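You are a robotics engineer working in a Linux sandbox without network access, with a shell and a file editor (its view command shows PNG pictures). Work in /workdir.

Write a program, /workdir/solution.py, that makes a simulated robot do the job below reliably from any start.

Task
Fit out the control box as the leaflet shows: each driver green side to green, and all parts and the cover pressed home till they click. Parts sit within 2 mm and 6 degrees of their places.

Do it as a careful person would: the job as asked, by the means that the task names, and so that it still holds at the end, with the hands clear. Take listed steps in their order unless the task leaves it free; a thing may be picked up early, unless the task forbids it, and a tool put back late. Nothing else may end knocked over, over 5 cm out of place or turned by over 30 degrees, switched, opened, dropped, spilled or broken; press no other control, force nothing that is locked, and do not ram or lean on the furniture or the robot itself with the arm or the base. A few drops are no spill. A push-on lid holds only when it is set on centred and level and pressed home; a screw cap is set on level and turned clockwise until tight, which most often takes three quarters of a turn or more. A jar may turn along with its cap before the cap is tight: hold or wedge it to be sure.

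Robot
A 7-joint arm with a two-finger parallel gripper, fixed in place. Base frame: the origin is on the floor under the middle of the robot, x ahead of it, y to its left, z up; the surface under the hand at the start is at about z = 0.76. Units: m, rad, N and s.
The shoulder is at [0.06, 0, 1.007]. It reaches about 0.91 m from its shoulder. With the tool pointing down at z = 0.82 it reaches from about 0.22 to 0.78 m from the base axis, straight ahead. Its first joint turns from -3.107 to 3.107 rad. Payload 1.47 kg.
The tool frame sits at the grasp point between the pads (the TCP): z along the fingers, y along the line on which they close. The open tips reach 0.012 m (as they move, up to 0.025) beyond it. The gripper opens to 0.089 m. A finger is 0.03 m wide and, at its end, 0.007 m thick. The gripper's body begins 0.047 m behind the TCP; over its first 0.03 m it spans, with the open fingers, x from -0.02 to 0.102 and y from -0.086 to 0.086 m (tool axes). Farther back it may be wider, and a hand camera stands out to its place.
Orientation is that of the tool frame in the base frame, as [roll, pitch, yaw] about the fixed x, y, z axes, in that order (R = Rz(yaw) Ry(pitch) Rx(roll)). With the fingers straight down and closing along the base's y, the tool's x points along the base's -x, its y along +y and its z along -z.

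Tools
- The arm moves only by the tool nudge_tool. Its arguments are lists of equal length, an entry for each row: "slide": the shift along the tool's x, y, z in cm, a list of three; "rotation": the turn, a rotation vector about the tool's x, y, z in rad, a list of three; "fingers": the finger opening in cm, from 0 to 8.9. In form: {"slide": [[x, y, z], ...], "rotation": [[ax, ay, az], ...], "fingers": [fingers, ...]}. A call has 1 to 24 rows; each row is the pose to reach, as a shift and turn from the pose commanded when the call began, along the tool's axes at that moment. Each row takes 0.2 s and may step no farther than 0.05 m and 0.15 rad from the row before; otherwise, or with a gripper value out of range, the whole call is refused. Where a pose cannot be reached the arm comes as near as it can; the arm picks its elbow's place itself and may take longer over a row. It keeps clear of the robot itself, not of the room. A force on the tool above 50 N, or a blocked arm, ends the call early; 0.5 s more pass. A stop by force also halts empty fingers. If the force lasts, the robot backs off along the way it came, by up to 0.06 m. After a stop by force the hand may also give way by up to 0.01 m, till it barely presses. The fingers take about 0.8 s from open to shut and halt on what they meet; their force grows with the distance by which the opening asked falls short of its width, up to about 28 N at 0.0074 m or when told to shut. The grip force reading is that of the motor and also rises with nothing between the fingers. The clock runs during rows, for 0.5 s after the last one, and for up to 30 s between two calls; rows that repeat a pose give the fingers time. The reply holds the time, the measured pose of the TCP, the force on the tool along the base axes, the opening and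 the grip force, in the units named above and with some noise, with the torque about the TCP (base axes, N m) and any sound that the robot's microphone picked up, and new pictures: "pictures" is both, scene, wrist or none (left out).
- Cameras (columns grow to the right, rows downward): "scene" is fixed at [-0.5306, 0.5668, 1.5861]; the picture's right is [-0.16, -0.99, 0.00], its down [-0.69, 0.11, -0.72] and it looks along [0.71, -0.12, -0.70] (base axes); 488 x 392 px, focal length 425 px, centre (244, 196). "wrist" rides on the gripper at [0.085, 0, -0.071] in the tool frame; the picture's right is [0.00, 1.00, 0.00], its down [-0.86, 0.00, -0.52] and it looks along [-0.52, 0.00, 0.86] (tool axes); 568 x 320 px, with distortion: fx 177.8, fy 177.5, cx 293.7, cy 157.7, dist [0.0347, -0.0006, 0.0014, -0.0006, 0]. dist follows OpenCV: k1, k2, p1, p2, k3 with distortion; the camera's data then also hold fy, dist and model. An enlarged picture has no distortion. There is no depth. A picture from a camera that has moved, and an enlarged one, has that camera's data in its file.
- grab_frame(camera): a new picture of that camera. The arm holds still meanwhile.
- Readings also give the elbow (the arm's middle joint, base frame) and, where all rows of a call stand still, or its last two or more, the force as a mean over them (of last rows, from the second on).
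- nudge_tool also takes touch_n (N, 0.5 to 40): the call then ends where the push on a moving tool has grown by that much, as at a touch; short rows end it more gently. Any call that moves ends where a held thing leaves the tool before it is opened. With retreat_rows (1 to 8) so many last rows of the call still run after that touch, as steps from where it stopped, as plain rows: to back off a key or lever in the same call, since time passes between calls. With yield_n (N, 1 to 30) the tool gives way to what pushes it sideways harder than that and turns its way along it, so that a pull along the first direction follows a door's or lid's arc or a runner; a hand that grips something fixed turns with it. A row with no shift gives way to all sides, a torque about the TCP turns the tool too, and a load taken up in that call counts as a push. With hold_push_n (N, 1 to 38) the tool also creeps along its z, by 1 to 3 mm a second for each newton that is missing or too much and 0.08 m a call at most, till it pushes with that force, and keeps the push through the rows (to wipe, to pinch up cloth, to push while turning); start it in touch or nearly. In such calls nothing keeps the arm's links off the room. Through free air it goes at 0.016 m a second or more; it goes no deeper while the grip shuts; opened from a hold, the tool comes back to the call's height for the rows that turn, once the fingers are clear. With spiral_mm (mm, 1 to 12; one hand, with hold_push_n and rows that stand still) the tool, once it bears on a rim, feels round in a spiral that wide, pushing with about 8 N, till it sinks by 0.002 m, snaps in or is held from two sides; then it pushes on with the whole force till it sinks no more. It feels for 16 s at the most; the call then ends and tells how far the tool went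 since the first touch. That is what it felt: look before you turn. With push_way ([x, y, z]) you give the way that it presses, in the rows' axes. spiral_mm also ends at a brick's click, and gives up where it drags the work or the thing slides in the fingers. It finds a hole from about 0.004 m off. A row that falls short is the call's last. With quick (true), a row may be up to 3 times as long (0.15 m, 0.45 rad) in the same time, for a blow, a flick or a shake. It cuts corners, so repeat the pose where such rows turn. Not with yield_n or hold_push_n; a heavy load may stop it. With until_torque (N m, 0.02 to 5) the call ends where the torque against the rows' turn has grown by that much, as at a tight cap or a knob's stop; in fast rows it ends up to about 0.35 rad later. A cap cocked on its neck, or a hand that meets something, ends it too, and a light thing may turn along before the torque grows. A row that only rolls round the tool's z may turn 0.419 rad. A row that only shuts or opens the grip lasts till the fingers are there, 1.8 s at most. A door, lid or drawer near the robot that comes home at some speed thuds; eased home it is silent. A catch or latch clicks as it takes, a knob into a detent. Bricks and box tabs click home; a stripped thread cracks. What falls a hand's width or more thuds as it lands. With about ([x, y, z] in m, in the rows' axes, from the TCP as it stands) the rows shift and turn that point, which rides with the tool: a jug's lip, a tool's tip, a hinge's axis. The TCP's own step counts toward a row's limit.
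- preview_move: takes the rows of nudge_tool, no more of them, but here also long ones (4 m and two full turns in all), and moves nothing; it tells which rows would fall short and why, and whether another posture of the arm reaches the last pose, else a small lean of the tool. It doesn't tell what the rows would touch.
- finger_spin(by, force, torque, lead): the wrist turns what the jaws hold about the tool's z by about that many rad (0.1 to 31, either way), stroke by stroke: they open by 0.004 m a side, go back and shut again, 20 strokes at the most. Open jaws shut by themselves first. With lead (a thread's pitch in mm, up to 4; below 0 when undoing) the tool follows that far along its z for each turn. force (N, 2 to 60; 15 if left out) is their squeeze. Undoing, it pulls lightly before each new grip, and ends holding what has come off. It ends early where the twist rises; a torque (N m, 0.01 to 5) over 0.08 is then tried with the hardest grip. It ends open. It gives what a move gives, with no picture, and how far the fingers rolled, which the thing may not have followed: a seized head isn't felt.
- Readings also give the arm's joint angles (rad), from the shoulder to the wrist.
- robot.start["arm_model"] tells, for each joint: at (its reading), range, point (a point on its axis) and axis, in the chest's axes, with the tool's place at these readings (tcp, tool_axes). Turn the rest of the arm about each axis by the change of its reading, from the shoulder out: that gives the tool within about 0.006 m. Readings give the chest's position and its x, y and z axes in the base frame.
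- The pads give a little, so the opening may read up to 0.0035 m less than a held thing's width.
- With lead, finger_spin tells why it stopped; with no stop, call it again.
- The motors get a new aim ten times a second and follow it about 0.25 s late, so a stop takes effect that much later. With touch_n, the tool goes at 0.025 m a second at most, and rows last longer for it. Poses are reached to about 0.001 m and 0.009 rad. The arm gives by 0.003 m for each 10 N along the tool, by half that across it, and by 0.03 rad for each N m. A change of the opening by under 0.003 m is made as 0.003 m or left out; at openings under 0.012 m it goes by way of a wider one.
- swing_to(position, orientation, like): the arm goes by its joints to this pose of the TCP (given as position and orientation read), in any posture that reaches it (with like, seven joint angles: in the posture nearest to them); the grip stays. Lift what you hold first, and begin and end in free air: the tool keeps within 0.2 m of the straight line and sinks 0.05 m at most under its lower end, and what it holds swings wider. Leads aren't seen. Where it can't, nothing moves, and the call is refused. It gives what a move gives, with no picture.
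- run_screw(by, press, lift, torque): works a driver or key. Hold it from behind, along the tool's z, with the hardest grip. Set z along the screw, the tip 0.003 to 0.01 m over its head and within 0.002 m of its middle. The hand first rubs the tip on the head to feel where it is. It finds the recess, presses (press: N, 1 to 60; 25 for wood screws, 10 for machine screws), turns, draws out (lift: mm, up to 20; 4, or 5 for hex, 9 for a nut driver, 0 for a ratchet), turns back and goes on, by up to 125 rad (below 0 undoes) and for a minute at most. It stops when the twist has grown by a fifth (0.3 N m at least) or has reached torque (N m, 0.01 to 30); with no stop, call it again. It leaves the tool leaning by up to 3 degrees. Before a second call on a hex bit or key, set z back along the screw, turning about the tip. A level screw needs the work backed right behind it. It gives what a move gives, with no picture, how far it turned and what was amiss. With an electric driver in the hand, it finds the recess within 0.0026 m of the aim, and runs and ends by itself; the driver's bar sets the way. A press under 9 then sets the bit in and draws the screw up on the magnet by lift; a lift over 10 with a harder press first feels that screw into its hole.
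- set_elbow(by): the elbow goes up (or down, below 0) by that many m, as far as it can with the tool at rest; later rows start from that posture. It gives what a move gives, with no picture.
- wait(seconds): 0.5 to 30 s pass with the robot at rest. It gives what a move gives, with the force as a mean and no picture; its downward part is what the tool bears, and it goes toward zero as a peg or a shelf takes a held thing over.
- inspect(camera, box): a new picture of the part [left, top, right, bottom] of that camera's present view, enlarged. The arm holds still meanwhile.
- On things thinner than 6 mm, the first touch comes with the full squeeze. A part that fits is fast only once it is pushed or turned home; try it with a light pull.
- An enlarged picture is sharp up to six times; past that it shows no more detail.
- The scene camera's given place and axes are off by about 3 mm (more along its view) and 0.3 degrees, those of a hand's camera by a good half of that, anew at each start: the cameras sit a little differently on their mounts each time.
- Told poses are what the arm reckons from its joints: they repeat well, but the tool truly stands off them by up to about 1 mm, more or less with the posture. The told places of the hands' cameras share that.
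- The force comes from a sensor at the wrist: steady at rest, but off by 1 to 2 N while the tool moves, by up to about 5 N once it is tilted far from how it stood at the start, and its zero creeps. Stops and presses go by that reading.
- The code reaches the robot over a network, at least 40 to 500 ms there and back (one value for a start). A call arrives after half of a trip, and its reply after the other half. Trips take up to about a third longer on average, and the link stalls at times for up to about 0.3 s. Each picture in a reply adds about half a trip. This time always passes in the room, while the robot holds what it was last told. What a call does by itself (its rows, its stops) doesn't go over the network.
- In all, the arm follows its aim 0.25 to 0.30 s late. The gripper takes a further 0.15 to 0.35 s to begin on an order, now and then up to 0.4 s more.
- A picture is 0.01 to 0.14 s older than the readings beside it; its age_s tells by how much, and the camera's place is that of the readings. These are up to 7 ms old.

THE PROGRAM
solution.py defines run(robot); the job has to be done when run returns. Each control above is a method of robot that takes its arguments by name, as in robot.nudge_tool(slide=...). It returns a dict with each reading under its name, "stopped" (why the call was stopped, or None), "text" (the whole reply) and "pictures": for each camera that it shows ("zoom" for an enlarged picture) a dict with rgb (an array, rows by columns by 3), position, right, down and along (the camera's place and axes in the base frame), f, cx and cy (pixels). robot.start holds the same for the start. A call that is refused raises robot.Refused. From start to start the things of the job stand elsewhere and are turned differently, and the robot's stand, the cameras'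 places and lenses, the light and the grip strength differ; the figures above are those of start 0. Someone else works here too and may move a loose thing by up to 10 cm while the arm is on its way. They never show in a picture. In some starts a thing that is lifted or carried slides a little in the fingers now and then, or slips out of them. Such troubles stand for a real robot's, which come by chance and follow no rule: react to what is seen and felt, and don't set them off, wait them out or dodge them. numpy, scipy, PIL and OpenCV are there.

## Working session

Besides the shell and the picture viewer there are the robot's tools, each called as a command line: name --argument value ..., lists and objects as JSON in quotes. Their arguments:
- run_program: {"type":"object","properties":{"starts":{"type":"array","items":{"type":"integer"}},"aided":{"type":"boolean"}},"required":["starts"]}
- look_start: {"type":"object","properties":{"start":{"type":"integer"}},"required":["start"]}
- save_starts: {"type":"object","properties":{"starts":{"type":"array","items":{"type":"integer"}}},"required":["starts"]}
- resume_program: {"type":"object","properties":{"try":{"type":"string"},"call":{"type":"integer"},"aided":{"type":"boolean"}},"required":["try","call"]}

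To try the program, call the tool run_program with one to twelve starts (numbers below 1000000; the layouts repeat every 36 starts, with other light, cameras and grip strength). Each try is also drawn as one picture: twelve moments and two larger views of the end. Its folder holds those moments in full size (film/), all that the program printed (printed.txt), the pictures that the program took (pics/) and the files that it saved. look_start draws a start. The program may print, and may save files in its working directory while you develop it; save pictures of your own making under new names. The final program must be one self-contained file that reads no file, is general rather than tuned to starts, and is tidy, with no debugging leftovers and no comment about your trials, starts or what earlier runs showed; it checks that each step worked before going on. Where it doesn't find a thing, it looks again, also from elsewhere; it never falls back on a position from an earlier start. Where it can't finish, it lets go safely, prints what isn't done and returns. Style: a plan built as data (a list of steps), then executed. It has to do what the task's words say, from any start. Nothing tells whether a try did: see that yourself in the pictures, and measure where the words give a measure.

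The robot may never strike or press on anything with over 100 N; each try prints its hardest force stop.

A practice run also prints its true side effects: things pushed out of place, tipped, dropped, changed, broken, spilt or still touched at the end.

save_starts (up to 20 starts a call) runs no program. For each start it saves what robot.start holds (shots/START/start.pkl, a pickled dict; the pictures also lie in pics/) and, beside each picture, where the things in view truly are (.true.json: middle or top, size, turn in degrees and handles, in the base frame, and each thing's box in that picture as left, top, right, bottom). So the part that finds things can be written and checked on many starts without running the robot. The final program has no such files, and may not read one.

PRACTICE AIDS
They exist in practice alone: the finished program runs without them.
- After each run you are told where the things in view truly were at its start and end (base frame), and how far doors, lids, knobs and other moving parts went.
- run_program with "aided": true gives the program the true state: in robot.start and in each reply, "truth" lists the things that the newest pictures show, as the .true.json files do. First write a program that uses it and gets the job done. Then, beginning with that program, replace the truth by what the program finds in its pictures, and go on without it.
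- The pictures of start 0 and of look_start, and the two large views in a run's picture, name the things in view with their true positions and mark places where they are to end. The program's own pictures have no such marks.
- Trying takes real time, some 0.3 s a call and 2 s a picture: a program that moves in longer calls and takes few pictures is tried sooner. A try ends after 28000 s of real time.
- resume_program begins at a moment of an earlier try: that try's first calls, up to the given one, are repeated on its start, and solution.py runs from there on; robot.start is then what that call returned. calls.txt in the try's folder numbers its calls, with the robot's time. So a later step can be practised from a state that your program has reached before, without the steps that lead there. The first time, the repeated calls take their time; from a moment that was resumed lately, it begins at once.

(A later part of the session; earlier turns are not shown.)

```bash
cd /workdir && cat src/f_hand.py
```

```text
# ---------------------------------------------------------------- handling

SIDE_TILT = 1.38
Grasp = namedtuple("Grasp", "tool opening width cheeks")


def grip_axes(across, lean=0.0):
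    """Tool axes that close along a direction and point down, but for a lean about that direction."""
    down = unit(across * across[2] - Z)
    axes = np.eye(4)
    axes[:3, :3] = np.array([np.cross(across, down), across, down]).T
    return axes @ turn(-lean * Y)


def tilted_pose(corner, yaw, tilt=SIDE_TILT):
    """The hand tilted, or on its side, with the lower corner of the fingertips at a point."""
    return tool_at(corner, tool_axes(yaw, tilt), TIP - 15 * X)


def coverage(tool, cheeks):
    """The share of the worse covered of two faces that lies between the fingers."""
    x, _, z = carry(inverse(tool), cheeks).transpose(2, 0, 1)
    return (np.clip(15 - np.abs(x), 0, 1) * np.clip(TIP[2] - z, 0, 1)).mean(1).min()


class Hand:
    """Finding loose parts, gripping them, turning them upright and setting them down."""

    def __init__(self, arm, room):
        self.arm, self.room = arm, room
        self.stage = None
        self.grasp = None
        self.held = None
        self.tare = 0.0
        self.stuck = 0
        self.start_afresh()

    def start_afresh(self):
        """Forget the part that was handled last."""
        self.last_seen = None
        self.fresh = []
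        self.failed = []
        self.shoved = 0
        self.room.doubted = []

    # ------------------------------------------------------------ finding

    def examine(self, part, near, expected):
        """How surely the part lies near a point, and its pose."""
        room = self.room
        views, near = room.close_look(part.colour, near)
        if not views:
            return 0, None
        for shape in (BOX, TRAY):
            if shape.distance(carry(inverse(room.poses[shape]), [near]))[0] < 15:
                room.refit(shape, views)
        seat = room.poses[BOX] @ part.seat
        if gap(near, seat[:3, 3]) < 20:
            expected = [shift(rise * Z) @ seat for rise in (0, 2.7, PIN)]
            for view in views:
                view.others = room.parts() + [(BOX, room.poses[BOX])]
        score, pose = find_pose(part.shape, views, near, room.things(), expected)
        self.fresh = [room.remember(view, [(part.shape, pose)]) for view in views]
        if any(np.linalg.norm(pose[:3, 3] - seat[:3, 3]) < 8 for _, seat in room.parts()):
            return 0, None
        share, fill = np.max([colour_shares(part.shape, pose, view, part.colour) for view in views], 0)
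        return score * (0.4 + 0.6 * share) * min(share * fill / part.solid, 1), pose

    def places(self, colour):
        """Places to look for a part: where it was, around there, and then all over the bench."""
        room = self.room
        for place in room.sightings(colour)[:3] if self.last_seen is None else [self.last_seen]:
            yield place
            if self.last_seen is not None or not room.doubts(place):
                with suppress(NoRoom):
                    yield from room.sightings(colour, place)[:2]
        self.last_seen = None
        for stations, depths, count in (((-60, 230), (170,), 2), ((320, 60, -220, -460), (170, 410), 6)):
            room.survey(stations, depths)
            for _ in range(count):
                yield from room.sightings(colour)[:1]

    def find(self, part, expected=()):
        """The pose of a loose part."""
        for place in self.places(part.colour):
            self.room.emptied.append(place)
            for sure in (0.28, 0.22):
                try:
                    score, pose = self.examine(part, place, expected)
                except NoRoom:
                    score, pose = 0, shift(place)
                if score > sure:
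                    self.last_seen = carry(pose, part.shape.middle)
                    return pose
                if pose is not None:
                    self.room.doubted.append(place)
                if score < 0.15:
                    break
        raise Trouble(f"the {part.name} is nowhere to be seen")

    # ------------------------------------------------------------ gripping

    def finger_risk(self, tools, openings):
        """For each pose, how likely the fingers are to come down on something, the more so if the like has failed."""
        fingers = np.array([carry(tool, finger_points(opening)) for tool, opening in zip(tools, openings)])
        ground, wary = self.room.relief(fingers.mean((0, 1))), 1 + 2 * len(self.failed)
        hits = [(fingers[..., 2] < ground(fingers, margin)).sum(1) for margin in (1, 2, 3)]
        alike = sum(np.exp(-(np.linalg.norm((tools - tool)[:, :3] @ [*point, 1], axis=1) / spread) ** 2)
                    for tool, (point, spread) in product(self.failed, ((TIP, 6), (CAMERA, 50))))
        between = np.array([carry(tool, lattice(np.linspace(-15, 15, 5), np.linspace(-0.4, 0.4, 5) * opening, [TIP[2]]))
                            for tool, opening in zip(tools, openings)])
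        return (2 * hits[0] + wary * (0.5 * np.minimum(hits[1], 3) + 0.15 * np.minimum(hits[2], 3)) + 2.5 * alike
                + 0.6 * self.room.doubt(np.concatenate([fingers, between], 1), self.fresh or self.room.views, 1.5))

    def choose(self, options):
        """The best of some (grasp, cost) pairs, and its cost with all risks."""
        options = [option for option in options if self.arm.strain(option[0].tool) < 100]
        if not options:
            return None, np.inf
        grasps, costs = zip(*options)
        tools = np.array([grasp.tool for grasp in grasps])
        costs = costs + self.finger_risk(tools, [grasp.opening for grasp in grasps])
        best = self.room.best(tools, costs)
        return grasps[best], costs[best] + self.room.body_risk([tools[best]])[0]

    def close_on(self, grasp, shape, pose, overshoot=0.0, anyhow=False):
        """Come straight down from just above a grasp and shut the fingers, if need be on whatever sides they meet."""
        arm = self.arm
        arm.grip(grasp.opening)
        self.tare = arm.force[2]
        if arm.feel(shift(-overshoot * Z) @ grasp.tool):
            arm.rise(0.3)
        if arm.pose[2, 3] - grasp.tool[2, 3] > 2.5 and coverage(arm.pose, grasp.cheeks) < 0.3:
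            raise Trouble("the fingers came down on something")
        arm.grip(0)
        self.grasp = grasp._replace(width=max(arm.width + 0.5, 4.5)) if anyhow else grasp
        self.check_hold()
        self.held = inverse(arm.pose) @ pose
        self.held[1, 3] -= carry(inverse(arm.pose), grasp.cheeks)[..., 1].mean()
        spans = [np.linspace(lo, hi, 2 + int((hi - lo) / 35)) for lo, hi in zip(shape.lo.min(0), shape.hi.max(0))]
        self.room.carried, self.room.load = shape, carry(self.held, lattice(*spans))

    def check_hold(self):
        if abs(self.arm.width - self.grasp.width + 0.5) > 2:
            raise Trouble("the fingers don't hold it as they should")

    def take_from_above(self, grasp, shape, pose, overshoot=0.0, anyhow=False):
        if grasp is None:
            raise Trouble("the fingers have no room")
        self.failed.append(grasp.tool)
        self.room.travel(shift(32 * Z) @ grasp.tool)
        self.close_on(grasp, shape, pose, overshoot, anyhow)

    def lift_alone(self):
        """Lift a part a little, and make sure by the weight that nothing else comes with it."""
        arm, start = self.arm, self.arm.aim
        arm.rise(14)
        arm.grip(0)
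        self.check_hold()
        if self.tare - arm.force[2] > 0.6:
            arm.feel(start)
            self.let_go()
            raise Trouble("the fingers caught hold of something else")
        self.failed.pop()

    def top_grasps(self, part, pose):
        """Ways to take a lying part from above, squarely or not, with their costs."""
        shape, ground = part.shape, self.room.relief(pose[:3, 3])
        corners = carry(pose, shape.corners)
        spare = np.clip(0.075 * np.ptp(corners[:, 2]), 0.6, 2)
        for axis, swing, margin in product(range(3), np.arange(-2, 3) * 0.35, (5, 2.5)):
            across, cheeks = carry(turn(swing * Z), pose[:3, axis]), carry(pose, shape.cheeks(axis))
            if abs(across[2]) > 0.65:
                continue
            if abs(across[2]) < 0.04:
                across = unit(across * [1, 1, 0])
            extent, middle = corners @ across, cheeks.mean((0, 1))
            middle += across * ((extent.min() + extent.max()) / 2 - middle @ across)
            opening, down = np.ptp(extent) + 2 * margin, grip_axes(across)[:3, 2]
            swept = swept_points(opening)
            for lean, slide in product(np.arange(-5, 6) * 0.15, np.arange(-4, 5) * 4):
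                axes = grip_axes(across, lean)
                tool = tool_at(middle + slide * unit(axes[:3, 0] * [1, 1, 0]), axes)
                points = carry(tool, swept)
                tool = shift(down * ((points[:, 2] - ground(points)).min() - spare) / -down[2]) @ tool
                covered = coverage(tool, cheeks)
                cost = ((1, 0, 3)[axis] + 5 * abs(swing) + 3 * abs(lean) + 2.5 - margin / 2 + abs(slide) / 12
                        + np.interp(covered, (0.15, 0.35, 1), (9, 4, 0)))
                if covered > 0.15:
                    for flip in FLIPS:
                        yield Grasp(tool @ flip, opening, np.ptp(extent), cheeks), cost

    def pushes(self, body, ground):
        """The best few shifts, with their costs, that take some points to where there is room and reach."""
        room, middle = self.room, body.mean(0)
        pushes = np.array([length * level(a) for length in (15, 30, 55, 85) for a in np.arange(24) * np.pi / 12])
        ways = np.concatenate([body + share * pushes[:, None] for share in (0.25, 0.5, 0.75, 1)], 1)
        ends = middle + pushes
        around = ends[:, None] + [radius * level(a) for radius in (8, 16, 24) for a in np.arange(12) * np.pi / 6]
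        views = self.fresh + room.views[-1:]
        cramped = [room.body_risk([tool_at(end, tool_axes(yaw)) for end in ends]) for yaw in np.arange(4) * np.pi / 2]
        costs = (40 * (ways[..., 2] + 1.5 < ground(ways)).mean(1) + 40 * room.doubt(ways, views, 1.5) / ways.shape[1]
                 + 12 * (np.abs(ground(around) - ground(ends)[:, None]) > 1).mean(1)
                 + 0.2 * room.doubt(around, views, 1.5) + 0.5 * np.mean(cramped, 0)
                 + np.maximum(45 - room.depth(ends), 0) + np.linalg.norm(pushes, axis=1) / 30
                 + [max(gap(end, self.arm.shoulder) - 710, 0) / 10 for end in ends])
        return [(pushes[k], costs[k]) for k in costs.argsort()[:40]]

    def shoves(self, part, pose):
        """Ways to push a part along with the fingertips, as (cost, tool, opening, push)."""
        corners, ground = carry(pose, part.shape.corners), self.room.relief(pose[:3, 3])
        body = carry(pose, part.shape.edge_points[::len(part.shape.edge_points) // 40])
        stances = [*product([np.pi], (0, 0.3, 0.5, 0.75)), (0, 0), (0, -0.3), *product((1.57, -1.57), (-0.3, 0, 0.4))]
        for (push, cost), (spin, tilt), opening in product(self.pushes(body, ground), stances, (0, 9)):
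            course = turn(heading(push) * Z)
            points, thing = carry(tool_axes(spin, tilt), swept_points(opening)), corners @ course[:3, :3]
            low = points[points[:, 2] < points[:, 2].min() + np.ptp(thing[:, 2]) + 1]
            rear = thing[thing[:, 0] < thing[:, 0].mean(), 2].max()
            for aside in (0, 4, -4):
                place = [thing[:, 0].min() - 2.5 - low[:, 0].max(), thing[:, 1].mean() + aside - low[:, 1].mean(), 0]
                way = np.concatenate([carry(course, points + place) + share * push for share in np.linspace(0, 1, 6)])
                place[2] = (ground(way) - way[:, 2]).max() + 0.8
                overlap = rear - place[2] - points[:, 2].min()
                if overlap > 1.5:
                    yield (cost + 8 / overlap + 2 * abs(tilt) + abs(aside) / 3 + (opening == 0) * gap(push, 0) / 40,
                           course @ shift(place) @ tool_axes(spin, tilt), opening, push + 2.5 * unit(push))

    def shove(self, part, pose):
        """Push a part that is hard to grip into the open, or nearer; gives the pose that it should have then."""
        arm, room = self.arm, self.room
        self.shoved += 1
        options = [option for option in self.shoves(part, pose) if arm.strain(option[1]) < 100]
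        if not options:
            return pose
        costs, tools, openings, pushes = zip(*options)
        ends = [shift(push) @ tool for push, tool in zip(pushes, tools)]
        wakes = np.array([carry(tool, finger_points(opening)[::2]) + np.linspace(0.2, 1, 5)[:, None, None] * push
                          for _, tool, opening, push in options]).reshape(len(options), -1, 3)
        best = room.best(tools, costs + self.finger_risk(np.array(tools), openings) + room.body_risk(ends)
                         + 0.4 * room.doubt(wakes, self.fresh + room.views[-1:], 1.5))
        _, tool, opening, push = options[best]
        self.failed.append(tool)
        room.travel(shift(32 * Z) @ tool)
        arm.grip(opening)
        if arm.feel(tool):
            arm.rise(0.5)
        if carry(arm.pose, finger_points(opening))[:, 2].min() > carry(pose, part.shape.corners)[:, 2].max() - 1.5:
            raise Trouble("the hand came down on something")
        self.failed.pop()
        start = arm.aim
        arm.follow(glide(start, shift(push) @ start, pace=4), touch_n=4)
        pose = shift((arm.pose - start)[:3, 3] - 2.5 * unit(push)) @ pose
        self.last_seen = carry(pose, part.shape.middle)
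        arm.move(shift(-3 * unit(push)) @ arm.aim)
        arm.rise(30)
        arm.grip(32)
        return pose

    def seat_cost(self, tool):
        """The cost of working at a socket so: the camera should have the box in view, the fingers room."""
        room = self.room
        box, fingers = room.poses[BOX], carry(tool, finger_points(20))
        outward = np.clip(carry(inverse(box), tool[:3, 3])[0] / 15, -3, 3) * (tool[:3, 0] @ box[:3, 0])
        cramped = sum(shape.distance(carry(inverse(pose), fingers)).min() < 3 for shape, pose in room.parts())
        return outward + 20 * cramped

    def upright_grasps(self, part, pose):
        """Ways to take a standing part by its ends so that it can be put on its socket."""
        seat = self.room.poses[BOX] @ part.seat
        cheeks, width = carry(pose, part.shape.cheeks(1)), np.ptp(part.shape.corners[:, 1])
        for sign, lean in product((1, -1), (0, -0.08, 0.08)):
            grip = tool_at(Z * (0.8 + 15 * abs(lean)), grip_axes(sign * Y, lean))
            cost = self.arm.strain(seat @ grip) + self.room.body_risk([seat @ grip])[0] + self.seat_cost(seat @ grip)
            yield Grasp(pose @ grip, width + 10, width, cheeks), cost + 20 * abs(lean)

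    # ------------------------------------------------------------ turning upright

    def overhang(self, spot, way):
        """How far the block on the hand's back hangs past the bench's edge in a grip from the side."""
        inward, along, _ = way @ self.room.edge[:3, :3]
        return 116 * inward - 17 * abs(along) - self.room.depth(spot)

    def choose_stage(self):
        """A clear spot at the front edge, with x along the way that the hand points to grip from the side."""
        arm, room = self.arm, self.room
        stages, poses, costs = [], [], []
        for along, depth, slant in product(range(-700, 700, 20), (50, 62, 74, 86), np.arange(-6, 7) * 0.15):
            stage = room.edge @ shift([depth, along, 0]) @ turn(slant * Z)
            spot, yaw = stage[:3, 3], heading(stage[:3, 0])
            across, reach = abs(wrap(yaw - heading(spot - arm.shoulder))), gap(spot, arm.shoulder)
            if across > 1 and 430 < reach < 703 and self.overhang(spot, stage[:3, 0]) > 8:
                stages.append(stage)
                poses.append(tilted_pose(spot, yaw))
                costs.append(2 * abs(across - 1.15) + 2 * abs(slant) + reach / 300 + 100 / depth)
        rings = [radius * level(a) + height * Z for a in np.arange(20) * np.pi / 10
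                 for radius, height in ((20, 4), (40, 4), (65, 30), (90, 62), (120, 75), (120, 150))]
        around = np.array([carry(stage, rings) for stage in stages])
        self.stage = stages[room.best(poses, costs + room.risk(around, room.views, 8))]

    def side_axes(self, pose):
        """The level axis of a part to grip it across, and the way to come at it, its top first."""
        axis = 1 if abs(pose[2, 1]) < abs(pose[2, 0]) + 0.3 else 0
        way = unit(np.cross(pose[:3, axis], Z))
        return axis, way * (-1 if way @ (pose[:3, 2] - 0.3 * self.stage[:3, 0]) > 0 else 1)

    def on_stage(self, pose):
        axis, way = self.side_axes(pose)
        return (gap(pose[:3, 3], self.stage[:3, 3]) < 22 and self.overhang(pose[:3, 3], way) > 1
                and way @ self.stage[:3, 0] > 0.96 and abs(pose[2, axis]) < 0.12)

    def take_from_side(self, part, pose):
        """Grip a part on the stage with the hand on its side, and bring the hand upright."""
        shape = part.shape
        axis, way = self.side_axes(pose)
        cheeks, width = carry(pose, shape.cheeks(axis)), np.ptp(shape.corners[:, axis])
        corner = pose[:3, 3] + 10 * way
        if abs(pose[2, 2]) < 0.7:
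            # Where the plane through the part at the height of its bite meets the bench.
            corner = carry(pose, part.bite * Z)
            corner += way * (way @ pose[:3, 2]) * pose[2, 2] * (corner[2] - BENCH)
        corner[2] = BENCH + 0.6
        grasp = Grasp(tilted_pose(corner, heading(way)), width + 12, width, cheeks)
        self.failed.append(grasp.tool)
        self.room.travel(tool_at(corner + 55 * Z, tool_axes(heading(way))))
        self.room.sink(shift(32 * Z) @ grasp.tool)
        self.close_on(grasp, shape, pose, 2.5)
        self.straighten()
        self.check_hold()
        self.failed.pop()

    def straighten(self):
        """Lift the hand a little and bring the fingers to point down."""
        arm = self.arm
        arm.rise(14)
        arm.move(tool_at(arm.tip + 2 * Z, tool_axes(heading(arm.pose[:3, 1]) + np.pi / 2)))
        arm.lift_elbow()

    def set_down(self, part, goals):
        """Put the held part down in the best of some (pose, cost) pairs, and give that pose."""
        arm, shape = self.arm, part.shape
        poses, costs, tools = [], [], []
        for (goal, cost), rock in product(goals, np.arange(-3, 4) * 0.07):
            pose = turn_about(goal[:3, 3], rock * (goal @ inverse(self.held))[:3, 1]) @ goal
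            tool = pose @ inverse(self.held)
            fingers = carry(tool, finger_points(arm.width))[:, 2].min()
            tools.append(shift(Z * (BENCH - min(fingers, shape.lowest(pose)))) @ tool)
            poses.append(goal)
            costs.append(cost + 10 * abs(rock) + 0.8 * max(shape.lowest(pose) - fingers + 1, 0))
        best = self.room.best(tools, costs)
        self.room.travel(shift(16 * Z) @ tools[best])
        arm.feel(shift(-3 * Z) @ tools[best])
        self.room.stale |= arm.pose[2, 3] > tools[best][2, 3] + 9
        self.let_go()
        return poses[best]

    def let_go(self):
        """Open the fingers, note where the thing now is, and rise clear of it."""
        arm, room = self.arm, self.room
        arm.grip(self.grasp.width + 9)
        pose = arm.pose @ self.held
        self.last_seen = carry(pose, room.carried.middle)
        if room.carried in room.poses:
            room.poses[room.carried] = pose
        room.carried, room.load = None, NOTHING
        arm.rise(35)

    def lay_on_stage(self, part, pose):
        """Set the held part down so that its top faces the hand that will come from the side."""
        rest = part.shape.settled(pose)
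        rest = shift((self.stage[:3, 3] - rest[:3, 3]) * [1, 1, 0]) @ rest
        swing = heading(self.stage[:3, 0]) - heading(self.side_axes(rest)[1])
        return self.set_down(part, [(turn_about(rest[:3, 3], swing * Z) @ rest, 0)])

    def stand_on_stage(self, part):
        """Set the held part down as it now hangs, turned whichever way suits the hand."""
        rest = part.shape.settled(self.arm.pose @ self.held)
        rest = shift((self.stage[:3, 3] + 10 * self.room.edge[:3, 0] - rest[:3, 3]) * [1, 1, 0]) @ rest
        return self.set_down(part, [(turn_about(rest[:3, 3], swing * Z) @ rest, abs(swing))
                                    for swing in np.arange(-4, 5) * 0.4])

    def bring_to_stage(self, part, pose):
        """Carry a lying part to the stage, or else first shove it into the open; gives its new pose."""
        grasp, cost = self.choose(self.top_grasps(part, pose))
        if cost > 9 + 3 * self.shoved:
            return self.shove(part, pose)
        thin = np.ptp(carry(pose, part.shape.corners)[:, 2]) < 8
        self.take_from_above(grasp, part.shape, pose, 2.5 * thin, anyhow=True)
        self.lift_alone()
        return self.lay_on_stage(part, pose)

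    def take_upright(self, part, pose):
        """Handle a loose part until it hangs in the fingers with its pins down."""
        for _ in range(8):
            grasp, cost = self.choose(self.upright_grasps(part, pose) if pose[2, 2] > 0.97 else [])
            if cost < 20:
                self.take_from_above(grasp, part.shape, pose)
                self.lift_alone()
                return
            if self.on_stage(pose):
                self.take_from_side(part, pose)
                if not part.keyed and self.held[2, 2] < -0.9 and abs(self.held[1, 1]) > 0.9:
                    return
                expected = self.stand_on_stage(part)
            else:
                expected = self.bring_to_stage(part, pose)
            pose = self.find(part, [expected])
        raise Trouble(f"the {part.name} won't stay upright")

    def see_held(self, shape):
        """Measure where a part sits in the fingers, in which it may have slid; gives the camera's place."""
        arm = self.arm
        pose, fingers = arm.pose @ self.held, (fingers_shape(self.grasp.width), arm.pose)
        view = arm.look(carry(pose, shape.middle), 22 + 1.6 * shape.radius, [fingers])
        results = []
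        for slide, rock in product((0, -1.5, 1.5, 3, 5, 7, 9), (0, -0.12, 0.12)):
            start = shift(-slide * Z) @ pose @ turn(rock * Y)
            found = fit(shape, start, [view], (2.5, 1.8, 1.2, 0.8, 0.5), (1.5, 1, 1.5, 0.02, 0.1, 0.02))
            results.append((support(shape, found, [view]) - 0.03 * bool(slide or rock) - 0.004 * slide, found))
        self.held = inverse(arm.pose) @ max(results, key=lambda result: result[0])[1]
        return view.eye

    # ------------------------------------------------------------ after a mishap

    def put_aside(self):
        """Lower a held part onto the stage, the cover where it stood; if that keeps failing, lower it just here."""
        arm, room = self.arm, self.room
        goal = tool_at(self.stage[:3, 3] + 10 * room.edge[:3, 0], axes_of(arm.pose))
        if room.carried in room.poses:
            goal = room.poses[room.carried] @ inverse(self.held)
        self.stuck += 1
        if self.stuck > 3:
            goal = shift(Z * (BENCH - carry(arm.pose, room.load)[:, 2].min())) @ arm.pose
        else:
            arm.rise(15)
            room.travel(shift(35 * Z) @ goal)
        arm.feel(shift(-2 * Z) @ goal)
        self.stuck = 0

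    def recover(self):
        """Get the hand upright, empty and clear."""
        arm, room = self.arm, self.room
        if tilt_of(arm.pose) > 0.9:
            self.straighten()
        if room.carried:
            arm.grip(arm.opening)
            arm.grip(arm.opening)
        if room.carried and arm.width > 1.5:
            if room.stale and room.carried not in room.poses:
                room.overview()
                self.choose_stage()
            self.put_aside()
        if room.carried:
            self.let_go()
            self.last_seen[2] = BENCH + 8
        else:
            arm.grip(max(arm.width + 9, 30) if arm.opening == 0 else arm.opening)
            arm.rise(40)
```

```bash
cd /workdir && cat src/a_geom.py src/b_shapes.py src/d_arm.py
```

```text
"""Fit out the control box: four drivers, two fuses, the relay and the cover.

The parts lie on their sides. Each one is carried to a clear spot at the bench's
front edge, gripped there from the side, turned upright, lined up over its socket
with the wrist camera and pressed home. Lengths are in mm, angles in rad, and a
pose is a 4 x 4 matrix in the base frame.
"""
import re
from collections import namedtuple
from contextlib import suppress
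from functools import lru_cache
from itertools import product

import cv2
import numpy as np
from numpy.lib.stride_tricks import sliding_window_view
from scipy.spatial import ConvexHull
from scipy.spatial.transform import Rotation

BENCH = 760.0
X, Y, Z = np.eye(3)
AROUND = 0 * X, X, -X, Y, -Y


class Trouble(Exception):
    """A step did not go as planned and may be tried again."""


class NoRoom(Trouble):
    """The hand can't get to a place."""


# ---------------------------------------------------------------- geometry

def unit(v):
    return v / np.maximum(np.linalg.norm(v, axis=-1, keepdims=True), 1e-12)


def shift(v):
    pose = np.eye(4)
    pose[:3, 3] = v
    return pose


def turn(v):
    pose = np.eye(4)
    pose[:3, :3] = cv2.Rodrigues(np.asarray(v, float))[0]
    return pose


FLIPS = np.eye(4), turn(np.pi * Z)


def turn_about(point, v):
    return shift(point) @ turn(v) @ shift(-point)


def turn_onto(a, b):
    """The shortest turn that takes one direction onto another, as a vector."""
    return unit(np.cross(a, b)) * np.arccos(np.clip(a @ b, -1, 1))


def inverse(pose):
    return np.linalg.inv(pose)


def carry(pose, points):
    return np.asarray(points) @ pose[:3, :3].T + pose[:3, 3]


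def turn_vector(pose):
    return Rotation.from_matrix(pose[:3, :3]).as_rotvec()


def heading(v):
    return np.arctan2(v[1], v[0])


def level(angle):
    return np.array([np.cos(angle), np.sin(angle), 0.0])


def wrap(angle, period=2 * np.pi):
    return (angle + period / 2) % period - period / 2


def axes_of(pose):
    return shift(-pose[:3, 3]) @ pose


def lattice(*axes):
    return np.stack(np.meshgrid(*axes, indexing="ij"), -1).reshape(-1, len(axes))


def sheet(xs, ys, z):
    return lattice(xs, ys, [z]).reshape(len(xs), len(ys), 3)


def gap(a, b):
    """The level distance between two points."""
    return np.linalg.norm((a - b)[:2])


class Shape:
    """A rigid thing made of blocks (x0, x1, y0, y1, z0, z1, colour)."""

    def __init__(self, blocks, step=1.2):
        self.blocks = blocks
        bounds = np.array([b[:6] for b in blocks], float).reshape(-1, 3, 2)
        self.lo, self.hi = bounds.min(2), bounds.max(2)
        self.colours = sorted({b[6] for b in blocks})
        self.colour = np.array([self.colours.index(b[6]) for b in blocks])
        self.middle = (self.lo.min(0) + self.hi.max(0)) / 2
        self.radius = np.linalg.norm(self.hi.max(0) - self.middle)
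        self.corners = np.concatenate([lattice(*b) for b in bounds])
        sides = ConvexHull(self.corners).equations
        weight = np.average((self.lo + self.hi) / 2, 0, (self.hi - self.lo).prod(1))
        feet = weight - (sides @ [*weight, 1])[:, None] * sides[:, :3]
        self.rests = -sides[(feet @ sides[:, :3].T + sides[:, 3]).max(1) < 1e-6, :3]
        points, axes = [], []
        for lo, hi in zip(self.lo, self.hi):
            for axis in range(3):
                count = min(int((hi - lo)[axis] / step), 24)
                spans = [(lo[k], hi[k]) for k in range(3)]
                spans[axis] = np.linspace(lo[axis], hi[axis], count + 2)[1:-1]
                points.append(lattice(*spans))
                axes += [axis] * (4 * count)
        self.edge_points, self.edge_ways = np.concatenate(points), np.eye(3)[axes]

    def cast(self, origin, rays):
        """Each ray's first hit: distance in ray lengths, block (-1: none) and face axis."""
        slope = (1 / np.where(np.abs(rays) < 1e-9, 1e-9, rays)).astype(np.float32)
        enter, leave = [], np.inf
        for k in range(3):
            a = slope[:, k, None] * (self.lo[:, k] - origin[k]).astype(np.float32)
            b = slope[:, k, None] * (self.hi[:, k] - origin[k]).astype(np.float32)
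            enter.append(np.minimum(a, b))
            leave = np.minimum(leave, np.maximum(a, b))
        hit = np.maximum(np.maximum(enter[0], enter[1]), enter[2])
        hit[(hit > leave) | (hit < 0)] = np.inf
        rows, block = np.arange(len(rays)), hit.argmin(1)
        face = np.argmax([e[rows, block] for e in enter], 0)
        hit = hit[rows, block]
        return hit, np.where(np.isfinite(hit), block, -1), face

    def lowest(self, pose):
        return carry(pose, self.corners)[:, 2].min()

    def settled(self, pose, floor=BENCH):
        """The nearest pose in which the shape rests on a level floor."""
        ups = self.rests @ pose[:3, :3].T
        pose = turn_about(carry(pose, self.middle), turn_onto(ups[ups[:, 2].argmax()], Z)) @ pose
        return shift(Z * (floor - self.lowest(pose))) @ pose

    def height(self, points):
        """The height of the shape's top at the points (in the shape's frame); 0 beside it."""
        over = ((points[:, None, :2] > self.lo[:, :2]) & (points[:, None, :2] < self.hi[:, :2])).all(2)
        return (over * self.hi[:, 2]).max(1)

    def cheeks(self, axis):
        """Points on the two outermost faces across an axis, which a grip along it bears on."""
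        sides = []
        for bounds, end in ((self.lo, self.lo[:, axis].min()), (self.hi, self.hi[:, axis].max())):
            outer = np.abs(bounds[:, axis] - end) < 0.5
            lo, hi = self.lo[outer].min(0), self.hi[outer].max(0)
            lo[axis] = hi[axis] = end
            sides.append(np.unique(lattice(*np.linspace(lo, hi, 13)[1::2].T), axis=0))
        return np.array(sides)

    def distance(self, points):
        """How far the points (in the shape's frame) are from the shape."""
        gaps = np.maximum(np.maximum(self.lo - points[:, None], points[:, None] - self.hi), 0)
        return np.sqrt((gaps ** 2).sum(2).min(1))


def surface(things, points):
    """The height of the bench, or of whichever of the (shape, pose) pairs stands there."""
    tops = [pose[2, 3] + shape.height(carry(inverse(pose), points)) for shape, pose in things]
    return np.max([np.where(top > pose[2, 3], top, 0) for top, (_, pose) in zip(tops, things)]
                  + [np.full(len(points), BENCH)], 0)
# ---------------------------------------------------------------- the things
# A part's origin is the middle of the face that sits on its socket; its pins point along -z.

PIN = 5.5


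def driver_shape(colour):
    blocks = [(-7.6, 7.6, -10.15, 10.15, 2.5, 4.1, colour), (-5, 5, -3, 9, 4.1, 7.1, colour)]
    blocks += [(-5, 5, y, y + 1, 7.1, 17.1, colour) for y in np.linspace(-3, 8, 5)]
    for side, strip in ((-1, "green"), (1, "black")):
        blocks += [(side * 5.1, side * 7.6, -10.15, 10.15, *z, strip) for z in ((0, 2.5), (4.1, 4.9))]
        blocks += [(side * 6.03, side * 6.67, y - 0.32, y + 0.32, -PIN, 0, "brass")
                   for y in 2.54 * (np.arange(8) - 3.5)]
    return Shape(blocks, 1.4)


def fuse_shape(colour):
    return Shape([(-1.8, 1.8, -9.25, 9.25, 0, 10.5, colour), (-2.5, 2.5, -9.55, 9.55, 10.5, 12.3, colour)]
                 + [(-0.32, 0.32, side * 2.1, side * 7.25, -PIN, 0, "brass") for side in (-1, 1)], 0.8)


def relay_shape():
    return Shape([(-7.6, 7.6, -11.2, 11.2, 0, 24.9, "blue")]
                 + [(x * 4.1, x * 4.9, y * 3.2, y * 8.1, -PIN, 0, "brass") for x in (-1, 1) for y in (-1, 1)], 0.9)


def box_shape():
    blocks = [(-70, 70, -52.5, 52.5, 0, 14, "black"), (-64.8, 64.8, -47.3, 47.3, 14, 18.3, "board")]
    for side in (-1, 1):
        blocks += [(side * 64.8, side * 66.9, -49.4, 49.4, 14, 19, "black"),
                   (-64.8, 64.8, side * 47.3, side * 49.4, 14, 19, "black")]
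    for x in (-45, -15, 15, 45):
        blocks += [(x - 10.05, x, 12.45, 37.55, 18.3, 27, "green"), (x, x + 10.05, 12.45, 37.55, 18.3, 27, "black")]
    for x, half_x, half_y in ((-45, 3.8, 10.65), (-17, 3.8, 10.65), (16, 8.3, 11.4)):
        blocks.append((x - half_x, x + half_x, -21 - half_y, -21 + half_y, 18.3, 27, "white"))
    return Shape(blocks, 2.5)


def tray_shape():
    nests = [(x, 27.5, 10, 12.6) for x in (-68, -22.7, 22.7, 68)]
    nests += [(-54, -27.5, 8.3, 11.4), (0, -27.5, 3.8, 10.7), (54, -27.5, 3.8, 10.7)]
    return Shape([(-87.5, 87.5, -49.5, 49.5, 0, 5, "pink")]
                 + [(x - a, x + a, y - b, y + b, 5, 12, "pink") for x, y, a, b in nests], 3)


BOX, TRAY = box_shape(), tray_shape()
COVER = Shape([(-70, 70, -52.5, 52.5, 0, 43, "smoke"), (-19.8, 19.8, -19.8, 19.8, 43, 57, "black")], 2.5)
# The teal test cradle's clamp is too clear to be seen, and stands open beyond the cradle's side.
CLAMP = Shape([(-46, 46, side * near, side * far, *z, "clear") for side in (-1, 1)
               for near, far, z in ((40, 76, (30, 85)), (52, 104, (85, 142)))], 50)
COVER_SEAT = shift(16 * Z)

# bite: how far above the seat the fingers' corner goes in a grip from the side.
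# solid: the share of its outline that its colour fills at the least.
Part = namedtuple("Part", "name shape colour seat keyed bite solid", defaults=[0.6])


def driver(name, shape, colour, x):
    return Part(name, shape, colour, shift([x, 25, 27]), True, 5.0, 0.18)


MOTOR_DRIVER = driver_shape("purple")
PARTS = [
    driver("X driver", MOTOR_DRIVER, "purple", -45),
    driver("Y driver", MOTOR_DRIVER, "purple", -15),
    driver("Z driver", MOTOR_DRIVER, "purple", 15),
    driver("extruder driver", driver_shape("orange"), "orange", 45),
    Part("10 A fuse", fuse_shape("red"), "red", shift([-45, -21, 27]), False, 6.0),
    Part("20 A fuse", fuse_shape("yellow"), "yellow", shift([-17, -21, 27]), False, 6.0),
    Part("bed relay", relay_shape(), "blue", shift([16, -21, 27]), False, 10.0),
]


# ---------------------------------------------------------------- the arm

CAMERA = np.array([85.0, 0.0, -71.0])
TIP = np.array([0.0, 0.0, 24.7])
WRIST = np.array([0.0, 0.0, -247.0])
WRIST_OFFSET = 76.0
UPPER_ARM, FOREARM = 297.7, 351.0
REACH = 645.0
PALM_SLOPE = 0.75  # Rays that point farther down in the picture than this meet the hand's body.
FIRM, LIMIT = 34.0, 46.0  # The force that seats what has clicked, and the most that is used to make it click.
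NOTHING = np.zeros((0, 3))


def tool_axes(yaw, tilt=0.0):
    """Fingers down, the camera toward `yaw`; a positive tilt raises the camera."""
    return turn(Z * (yaw + np.pi)) @ turn(Y * tilt) @ np.diag([-1.0, 1, -1, 1])


def tool_at(point, axes, anchor=TIP):
    """The pose with these axes that has a point of the tool at a point of the room."""
    return shift(point - carry(axes, anchor)) @ axes


def tilt_of(pose):
    return np.arccos(np.clip(-pose[2, 2], -1, 1))


def finger_points(opening):
    """Points on the outline of the fingers' ends."""
    tips = lattice(np.linspace(-15, 15, 9), opening / 2 + np.array([0, 3.5, 7]), [TIP[2]])
    backs = [lattice(np.linspace(-15, 15, count), [opening / 2 + thick], [z])
             for z, thick, count in ((14, 8, 7), (0, 15, 3))]
    one = np.concatenate([tips, *backs])
    return np.r_[one, one * [1, -1, 1]]


def swept_points(opening):
    """Points around the space that the fingers' ends pass through as they shut."""
    ys = np.linspace(-1, 1, 13)
    sides = [lattice([-15, 15], ys * (opening / 2 + thick), [z]) for z, thick in ((20, 7.3), (14, 8), (7, 11), (0, 15))]
    return np.concatenate([lattice(np.linspace(-15, 15, 11), ys * (opening / 2 + 7), [TIP[2]]), *sides])


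def fingers_shape(opening):
    half = opening / 2
    return Shape([block for side in (-1, 1) for block in (
        (-15, 15, side * half, side * (half + 7), -30, TIP[2], "black"),
        (-15, 15, side * half, side * (half + 15), -40, 5, "black"))], 50)


def girdle(half_x, half_y, z):
    """Points on a rounded rectangle across the tool."""
    ways = np.array([level(angle) for angle in np.arange(12) * np.pi / 6])
    return np.sign(ways) * np.abs(ways) ** 0.6 * [half_x, half_y, 0] + z * Z


# The hand's outline: its knuckles, the block on its back, the camera, and its body up to the wrist.
BODY_POINTS = np.concatenate([
    lattice([-14, 14], [-42, 42], [-22]), lattice([-8, 8], [-71, 71], [-50]),
    lattice([-60], [-20, 20], [-81, -120]), lattice([76, 110], [-17, 17], [-64, -92]), [[55, 0, -100]],
    girdle(26, 54, -45), girdle(33, 56, -85), girdle(40, 54, -125), girdle(43, 52, -165),
    girdle(48, 48, -205), girdle(62, 62, -245)])


def glide(start, goal, spin=None, pace=30.0):
    """Poses that take the fingertips straight to the goal, turning by `spin` about the vertical."""
    if spin is None:
        spin = wrap(heading(goal[:3, 1]) - heading(start[:3, 1]))
    rest = turn_vector(inverse(start) @ turn(-spin * Z) @ goal)
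    first, last = carry(start, TIP), carry(goal, TIP)
    angle = abs(spin) + np.linalg.norm(rest)
    count = int(max((np.linalg.norm(last - first) + 25 * angle) / pace, angle / 0.125)) + 1
    return [tool_at(first + s * (last - first), turn(s * spin * Z) @ axes_of(start) @ turn(s * rest))
            for s in np.arange(1, count + 1) / count]


class Arm:
    """The robot's controls in mm, with the newest readings."""

    def __init__(self, robot):
        self.robot = robot
        start = robot.start
        model, chest = start["arm_model"], np.array(start["chest axes"])
        self.hinges = 1000 * (start["chest position"] + model["point"] @ chest), model["axis"] @ chest
        self.shoulder = self.hinges[0][1]
        self.opening = 89.0
        self.clicks = 0
        self.read(start)
        self.first_pose, self.first_joints = self.pose, self.joints
        self.lens = start["pictures"]["wrist"]
        self.camera = inverse(self.pose) @ camera_pose(self.lens)
        self.mount, self.gain = np.eye(4), 1.0

    def read(self, reply):
        self.pose = shift(1000 * np.array(reply["position"]))
        self.pose[:3, :3] = Rotation.from_euler("xyz", reply["orientation"]).as_matrix()
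        self.aim = self.pose
        self.tip = carry(self.pose, TIP)
        self.joints = np.array(reply["joint angles"])
        self.width = 1000 * reply["gripper_width"]
        self.force = np.array(reply.get("mean force", reply["contact_force"]))
        self.clicks += bool(re.search("heard:.*(snap|click)", reply["text"]))
        return reply["stopped"]

    def look(self, point=None, size=0.0, others=()):
        """A picture of the wrist camera: all of it, or `size` mm high around a point."""
        half = middle = whole = np.array(self.lens["rgb"].shape[1::-1]) / 2
        if point is not None:
            seen = carry(inverse(self.pose @ self.camera), point)
            slope = np.clip(seen[:2] / max(seen[2], 1), -2, 2)
            bulge = 1 + self.lens["dist"][0] * slope @ slope
            half = whole * np.clip(size * self.lens["f"] / max(seen[2], 1) / (2 * whole[1]), 0.15, 1)
            middle = (self.lens["cx"], self.lens["cy"]) + self.lens["f"] * bulge * slope
            middle = np.clip(middle, half, 2 * whole - half)
        reply = self.robot.inspect(camera="wrist", box=[int(v) for v in (*(middle - half), *(middle + half))])
        return View(reply["pictures"]["zoom"], self.pose @ self.camera, self.mount, self.gain, others)

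    def set_gain(self):
        """Make the bench's wood look as bright as the colour classes expect."""
        view = self.look()
        wood = view.brightness[view.colour("tan") > 0.5]
        if len(wood) > 3000:
            self.gain *= 0.66 / np.median(wood)

    def nudge(self, poses, pressing=False, **options):
        """One call's rows; tells whether a force that was to be expected ended it."""
        steps = [inverse(self.aim) @ pose for pose in poses]
        stopped = self.read(self.robot.nudge_tool(
            slide=[(s[:3, 3] / 10).tolist() for s in steps], rotation=[turn_vector(s).tolist() for s in steps],
            fingers=[self.opening / 10] * len(steps), **options))
        miss = inverse(poses[-1]) @ self.pose
        if stopped and not ((pressing or options) and "force" in stopped):
            raise Trouble(stopped.split(";")[0])
        if not stopped and max(np.linalg.norm(miss[:3, 3]), 80 * np.linalg.norm(turn_vector(miss))) > 40:
            raise Trouble("the arm fell short")
        # The joints move in small steps, so after a short move the aim is a better guide than the reading.
        if not stopped and np.linalg.norm(miss[:3, 3]) < 1.2 and np.linalg.norm(steps[-1][:3, 3]) < 40:
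            self.aim = moved(poses[-1], 0.3 * np.r_[miss[:3, 3], turn_vector(miss)])
        return bool(stopped)

    def follow(self, poses, **options):
        """Go through the poses; tells whether a force that was to be expected ended it."""
        poses = [self.within_reach(pose) for pose in list(poses) + poses[-1:] * 2]
        while poses:
            rows = [row for a, b in zip([self.aim] + poses, poses[:30]) for row in glide(a, b, pace=45)] + poses[30:]
            count = 20 if len(rows) > 24 else 24
            if self.nudge(rows[:count], **options):
                return True
            poses = rows[count:]
        return False

    def move(self, goal, pace=30.0):
        self.follow(glide(self.aim, goal, pace=pace))

    def rise(self, by):
        self.move(shift(by * Z) @ self.aim, pace=15)

    def rise_to(self, height):
        if self.tip[2] < BENCH + height:
            self.move(shift(Z * (BENCH + height - self.tip[2])) @ self.aim)

    def lift_elbow(self):
        self.read(self.robot.set_elbow(by=0.2))

    def grip(self, opening):
        self.opening = opening
        self.follow([self.aim] * 2)

    def feel(self, goal, force=3.0):
        """Go straight to the goal, slower toward the end; tells whether a touch came first."""
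        length = np.linalg.norm(goal[:3, 3] - self.aim[:3, 3])
        near = shift(unit(self.aim[:3, 3] - goal[:3, 3]) * min(length, 7)) @ goal
        return self.follow(glide(self.aim, near, pace=3.5) + glide(near, goal, pace=1.2), touch_n=force)

    def bear_down(self, upright, zero):
        """Push a little harder, with the tool as it stood and no side force; tells whether the force limit ended it."""
        lever, force = self.tip - self.shoulder, self.force - zero
        inward = unit(lever * [1, 1, 0]) * lever[2] / gap(self.tip, self.shoulder) * (force[2] > 2)
        righting = turn_about(carry(self.aim, TIP), 0.5 * turn_vector(upright @ inverse(self.pose)))
        goal = shift((2.5 if force[2] < 38 else 1.2) * (inward - Z) + 0.15 * force * [1, 1, 0]) @ righting @ self.aim
        stopped = self.follow([goal], pressing=True)
        self.aim = self.pose if stopped else goal
        return stopped

    def press(self, limit, travel, firm=FIRM, balk=LIMIT):
        """Press down from a touch, then ease off. Tells whether it clicked, and how far the tool sank.

        It ends at the force `limit`, or `firm` after a click, or `balk` if nothing gives, or after `travel` mm.
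        """
        upright, zero, clicks = self.pose, self.force * [1, 1, 0], self.clicks
        stopped, top = self.bear_down(upright, zero), self.tip[2]
        for _ in range(40):
            sunk = top - self.tip[2]
            most = min(limit, firm if self.clicks > clicks else balk if sunk < 0.55 else limit)
            if stopped or np.linalg.norm(self.force) > most or sunk > travel:
                break
            stopped = self.bear_down(upright, zero)
        sunk = top - self.tip[2]
        self.move(self.pose, pace=10)
        return self.clicks > clicks, sunk

    # ------------------------------------------------------------ reach and posture

    def wrist(self, pose):
        """Where the wrist joint would be, counted from the shoulder, and how far the tool would be twisted on it."""
        lever = carry(pose, WRIST) - self.shoulder
        x, y, _ = (unit(lever * [1, 1, 0]) - 0.45 * Z) @ pose[:3, :3]
        twist = np.arctan2(y, x)
        return lever - WRIST_OFFSET * pose[:3, :3] @ level(twist), twist

    def within_reach(self, pose):
        """The pose, drawn level toward the robot if the arm is too short for it."""
        lever = self.wrist(pose)[0]
        excess = np.hypot(*lever[:2]) - np.sqrt(max(REACH ** 2 - lever[2] ** 2, 0))
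        return shift(-max(excess, 0) * unit(lever * [1, 1, 0])) @ pose

    def kink(self, pose, lever):
        """How far the fingers point from where the wrist turns over: along the forearm's roll axis, or above it."""
        length = np.linalg.norm(lever)
        droop = np.arccos(min((length ** 2 + FOREARM ** 2 - UPPER_ARM ** 2) / (2 * length * FOREARM), 1)) + 0.22
        out, aside, up = pose[:3, 2] @ turn(heading(lever) * Z)[:3, :3]
        return np.hypot(aside, max(np.arcsin(lever[2] / length) - droop - np.arctan2(up, out), 0))

    def strain(self, pose):
        """A cost for stretching the arm and twisting or straightening the wrist; over 100 where it can't be done."""
        lever, twist = self.wrist(pose)
        slack = REACH - np.linalg.norm(lever)
        return (max(31 - slack, 0) / 12 + 100 * max(3 - slack, 0) + 0.08 * twist ** 2 + 10 * max(abs(twist) - 2.5, 0)
                + 25 * max(0.3 - self.kink(pose, lever), 0))

    def spin_to(self, goal):
        """The turn about the vertical that reaches the goal without running the wrist into its stop."""
        (here, now), (there, then) = self.wrist(self.pose), self.wrist(goal)
        if abs(now + self.joints[6]) > 4.5:
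            now -= 2 * np.pi * np.sign(now)
        return then - now + wrap(heading(there) - heading(here))

    def pose_at(self, joints):
        pose = self.first_pose
        for point, axis, angle in reversed(list(zip(*self.hinges, joints - self.first_joints))):
            pose = turn_about(point, angle * axis) @ pose
        return pose

    def untangle(self):
        """If the shoulder or the wrist has turned over, draw the hand back and up and set them right."""
        base, roll, bend = self.joints[[0, 4, 5]]
        bearing = heading(self.wrist(self.pose)[0])
        if abs(wrap(base - bearing)) < 1.7 and abs(roll) < (1.4 if bend < 0 else 2.7):
            return
        for reach, height in ((gap(self.tip, self.shoulder) - 30, 100), (430, 300)):
            point = self.shoulder * [1, 1, 0] + reach * level(heading(self.tip - self.shoulder))
            with suppress(Trouble):
                self.move(tool_at(point + Z * max(BENCH + height, self.tip[2]), axes_of(self.pose)))
        usual = np.array([bearing, 0.1, 0, 1.4, 0, 1.64, 0])
        for joints in np.linspace(self.joints, usual, 2 + int(np.abs(usual - self.joints).max() / 0.4))[1:]:
            pose = self.pose_at(joints)
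            if self.read(self.robot.swing_to(position=(pose[:3, 3] / 1000).tolist(), like=joints.tolist(),
                                             orientation=Rotation.from_matrix(pose[:3, :3]).as_euler("xyz").tolist())):
                raise Trouble("the arm was stopped")
```

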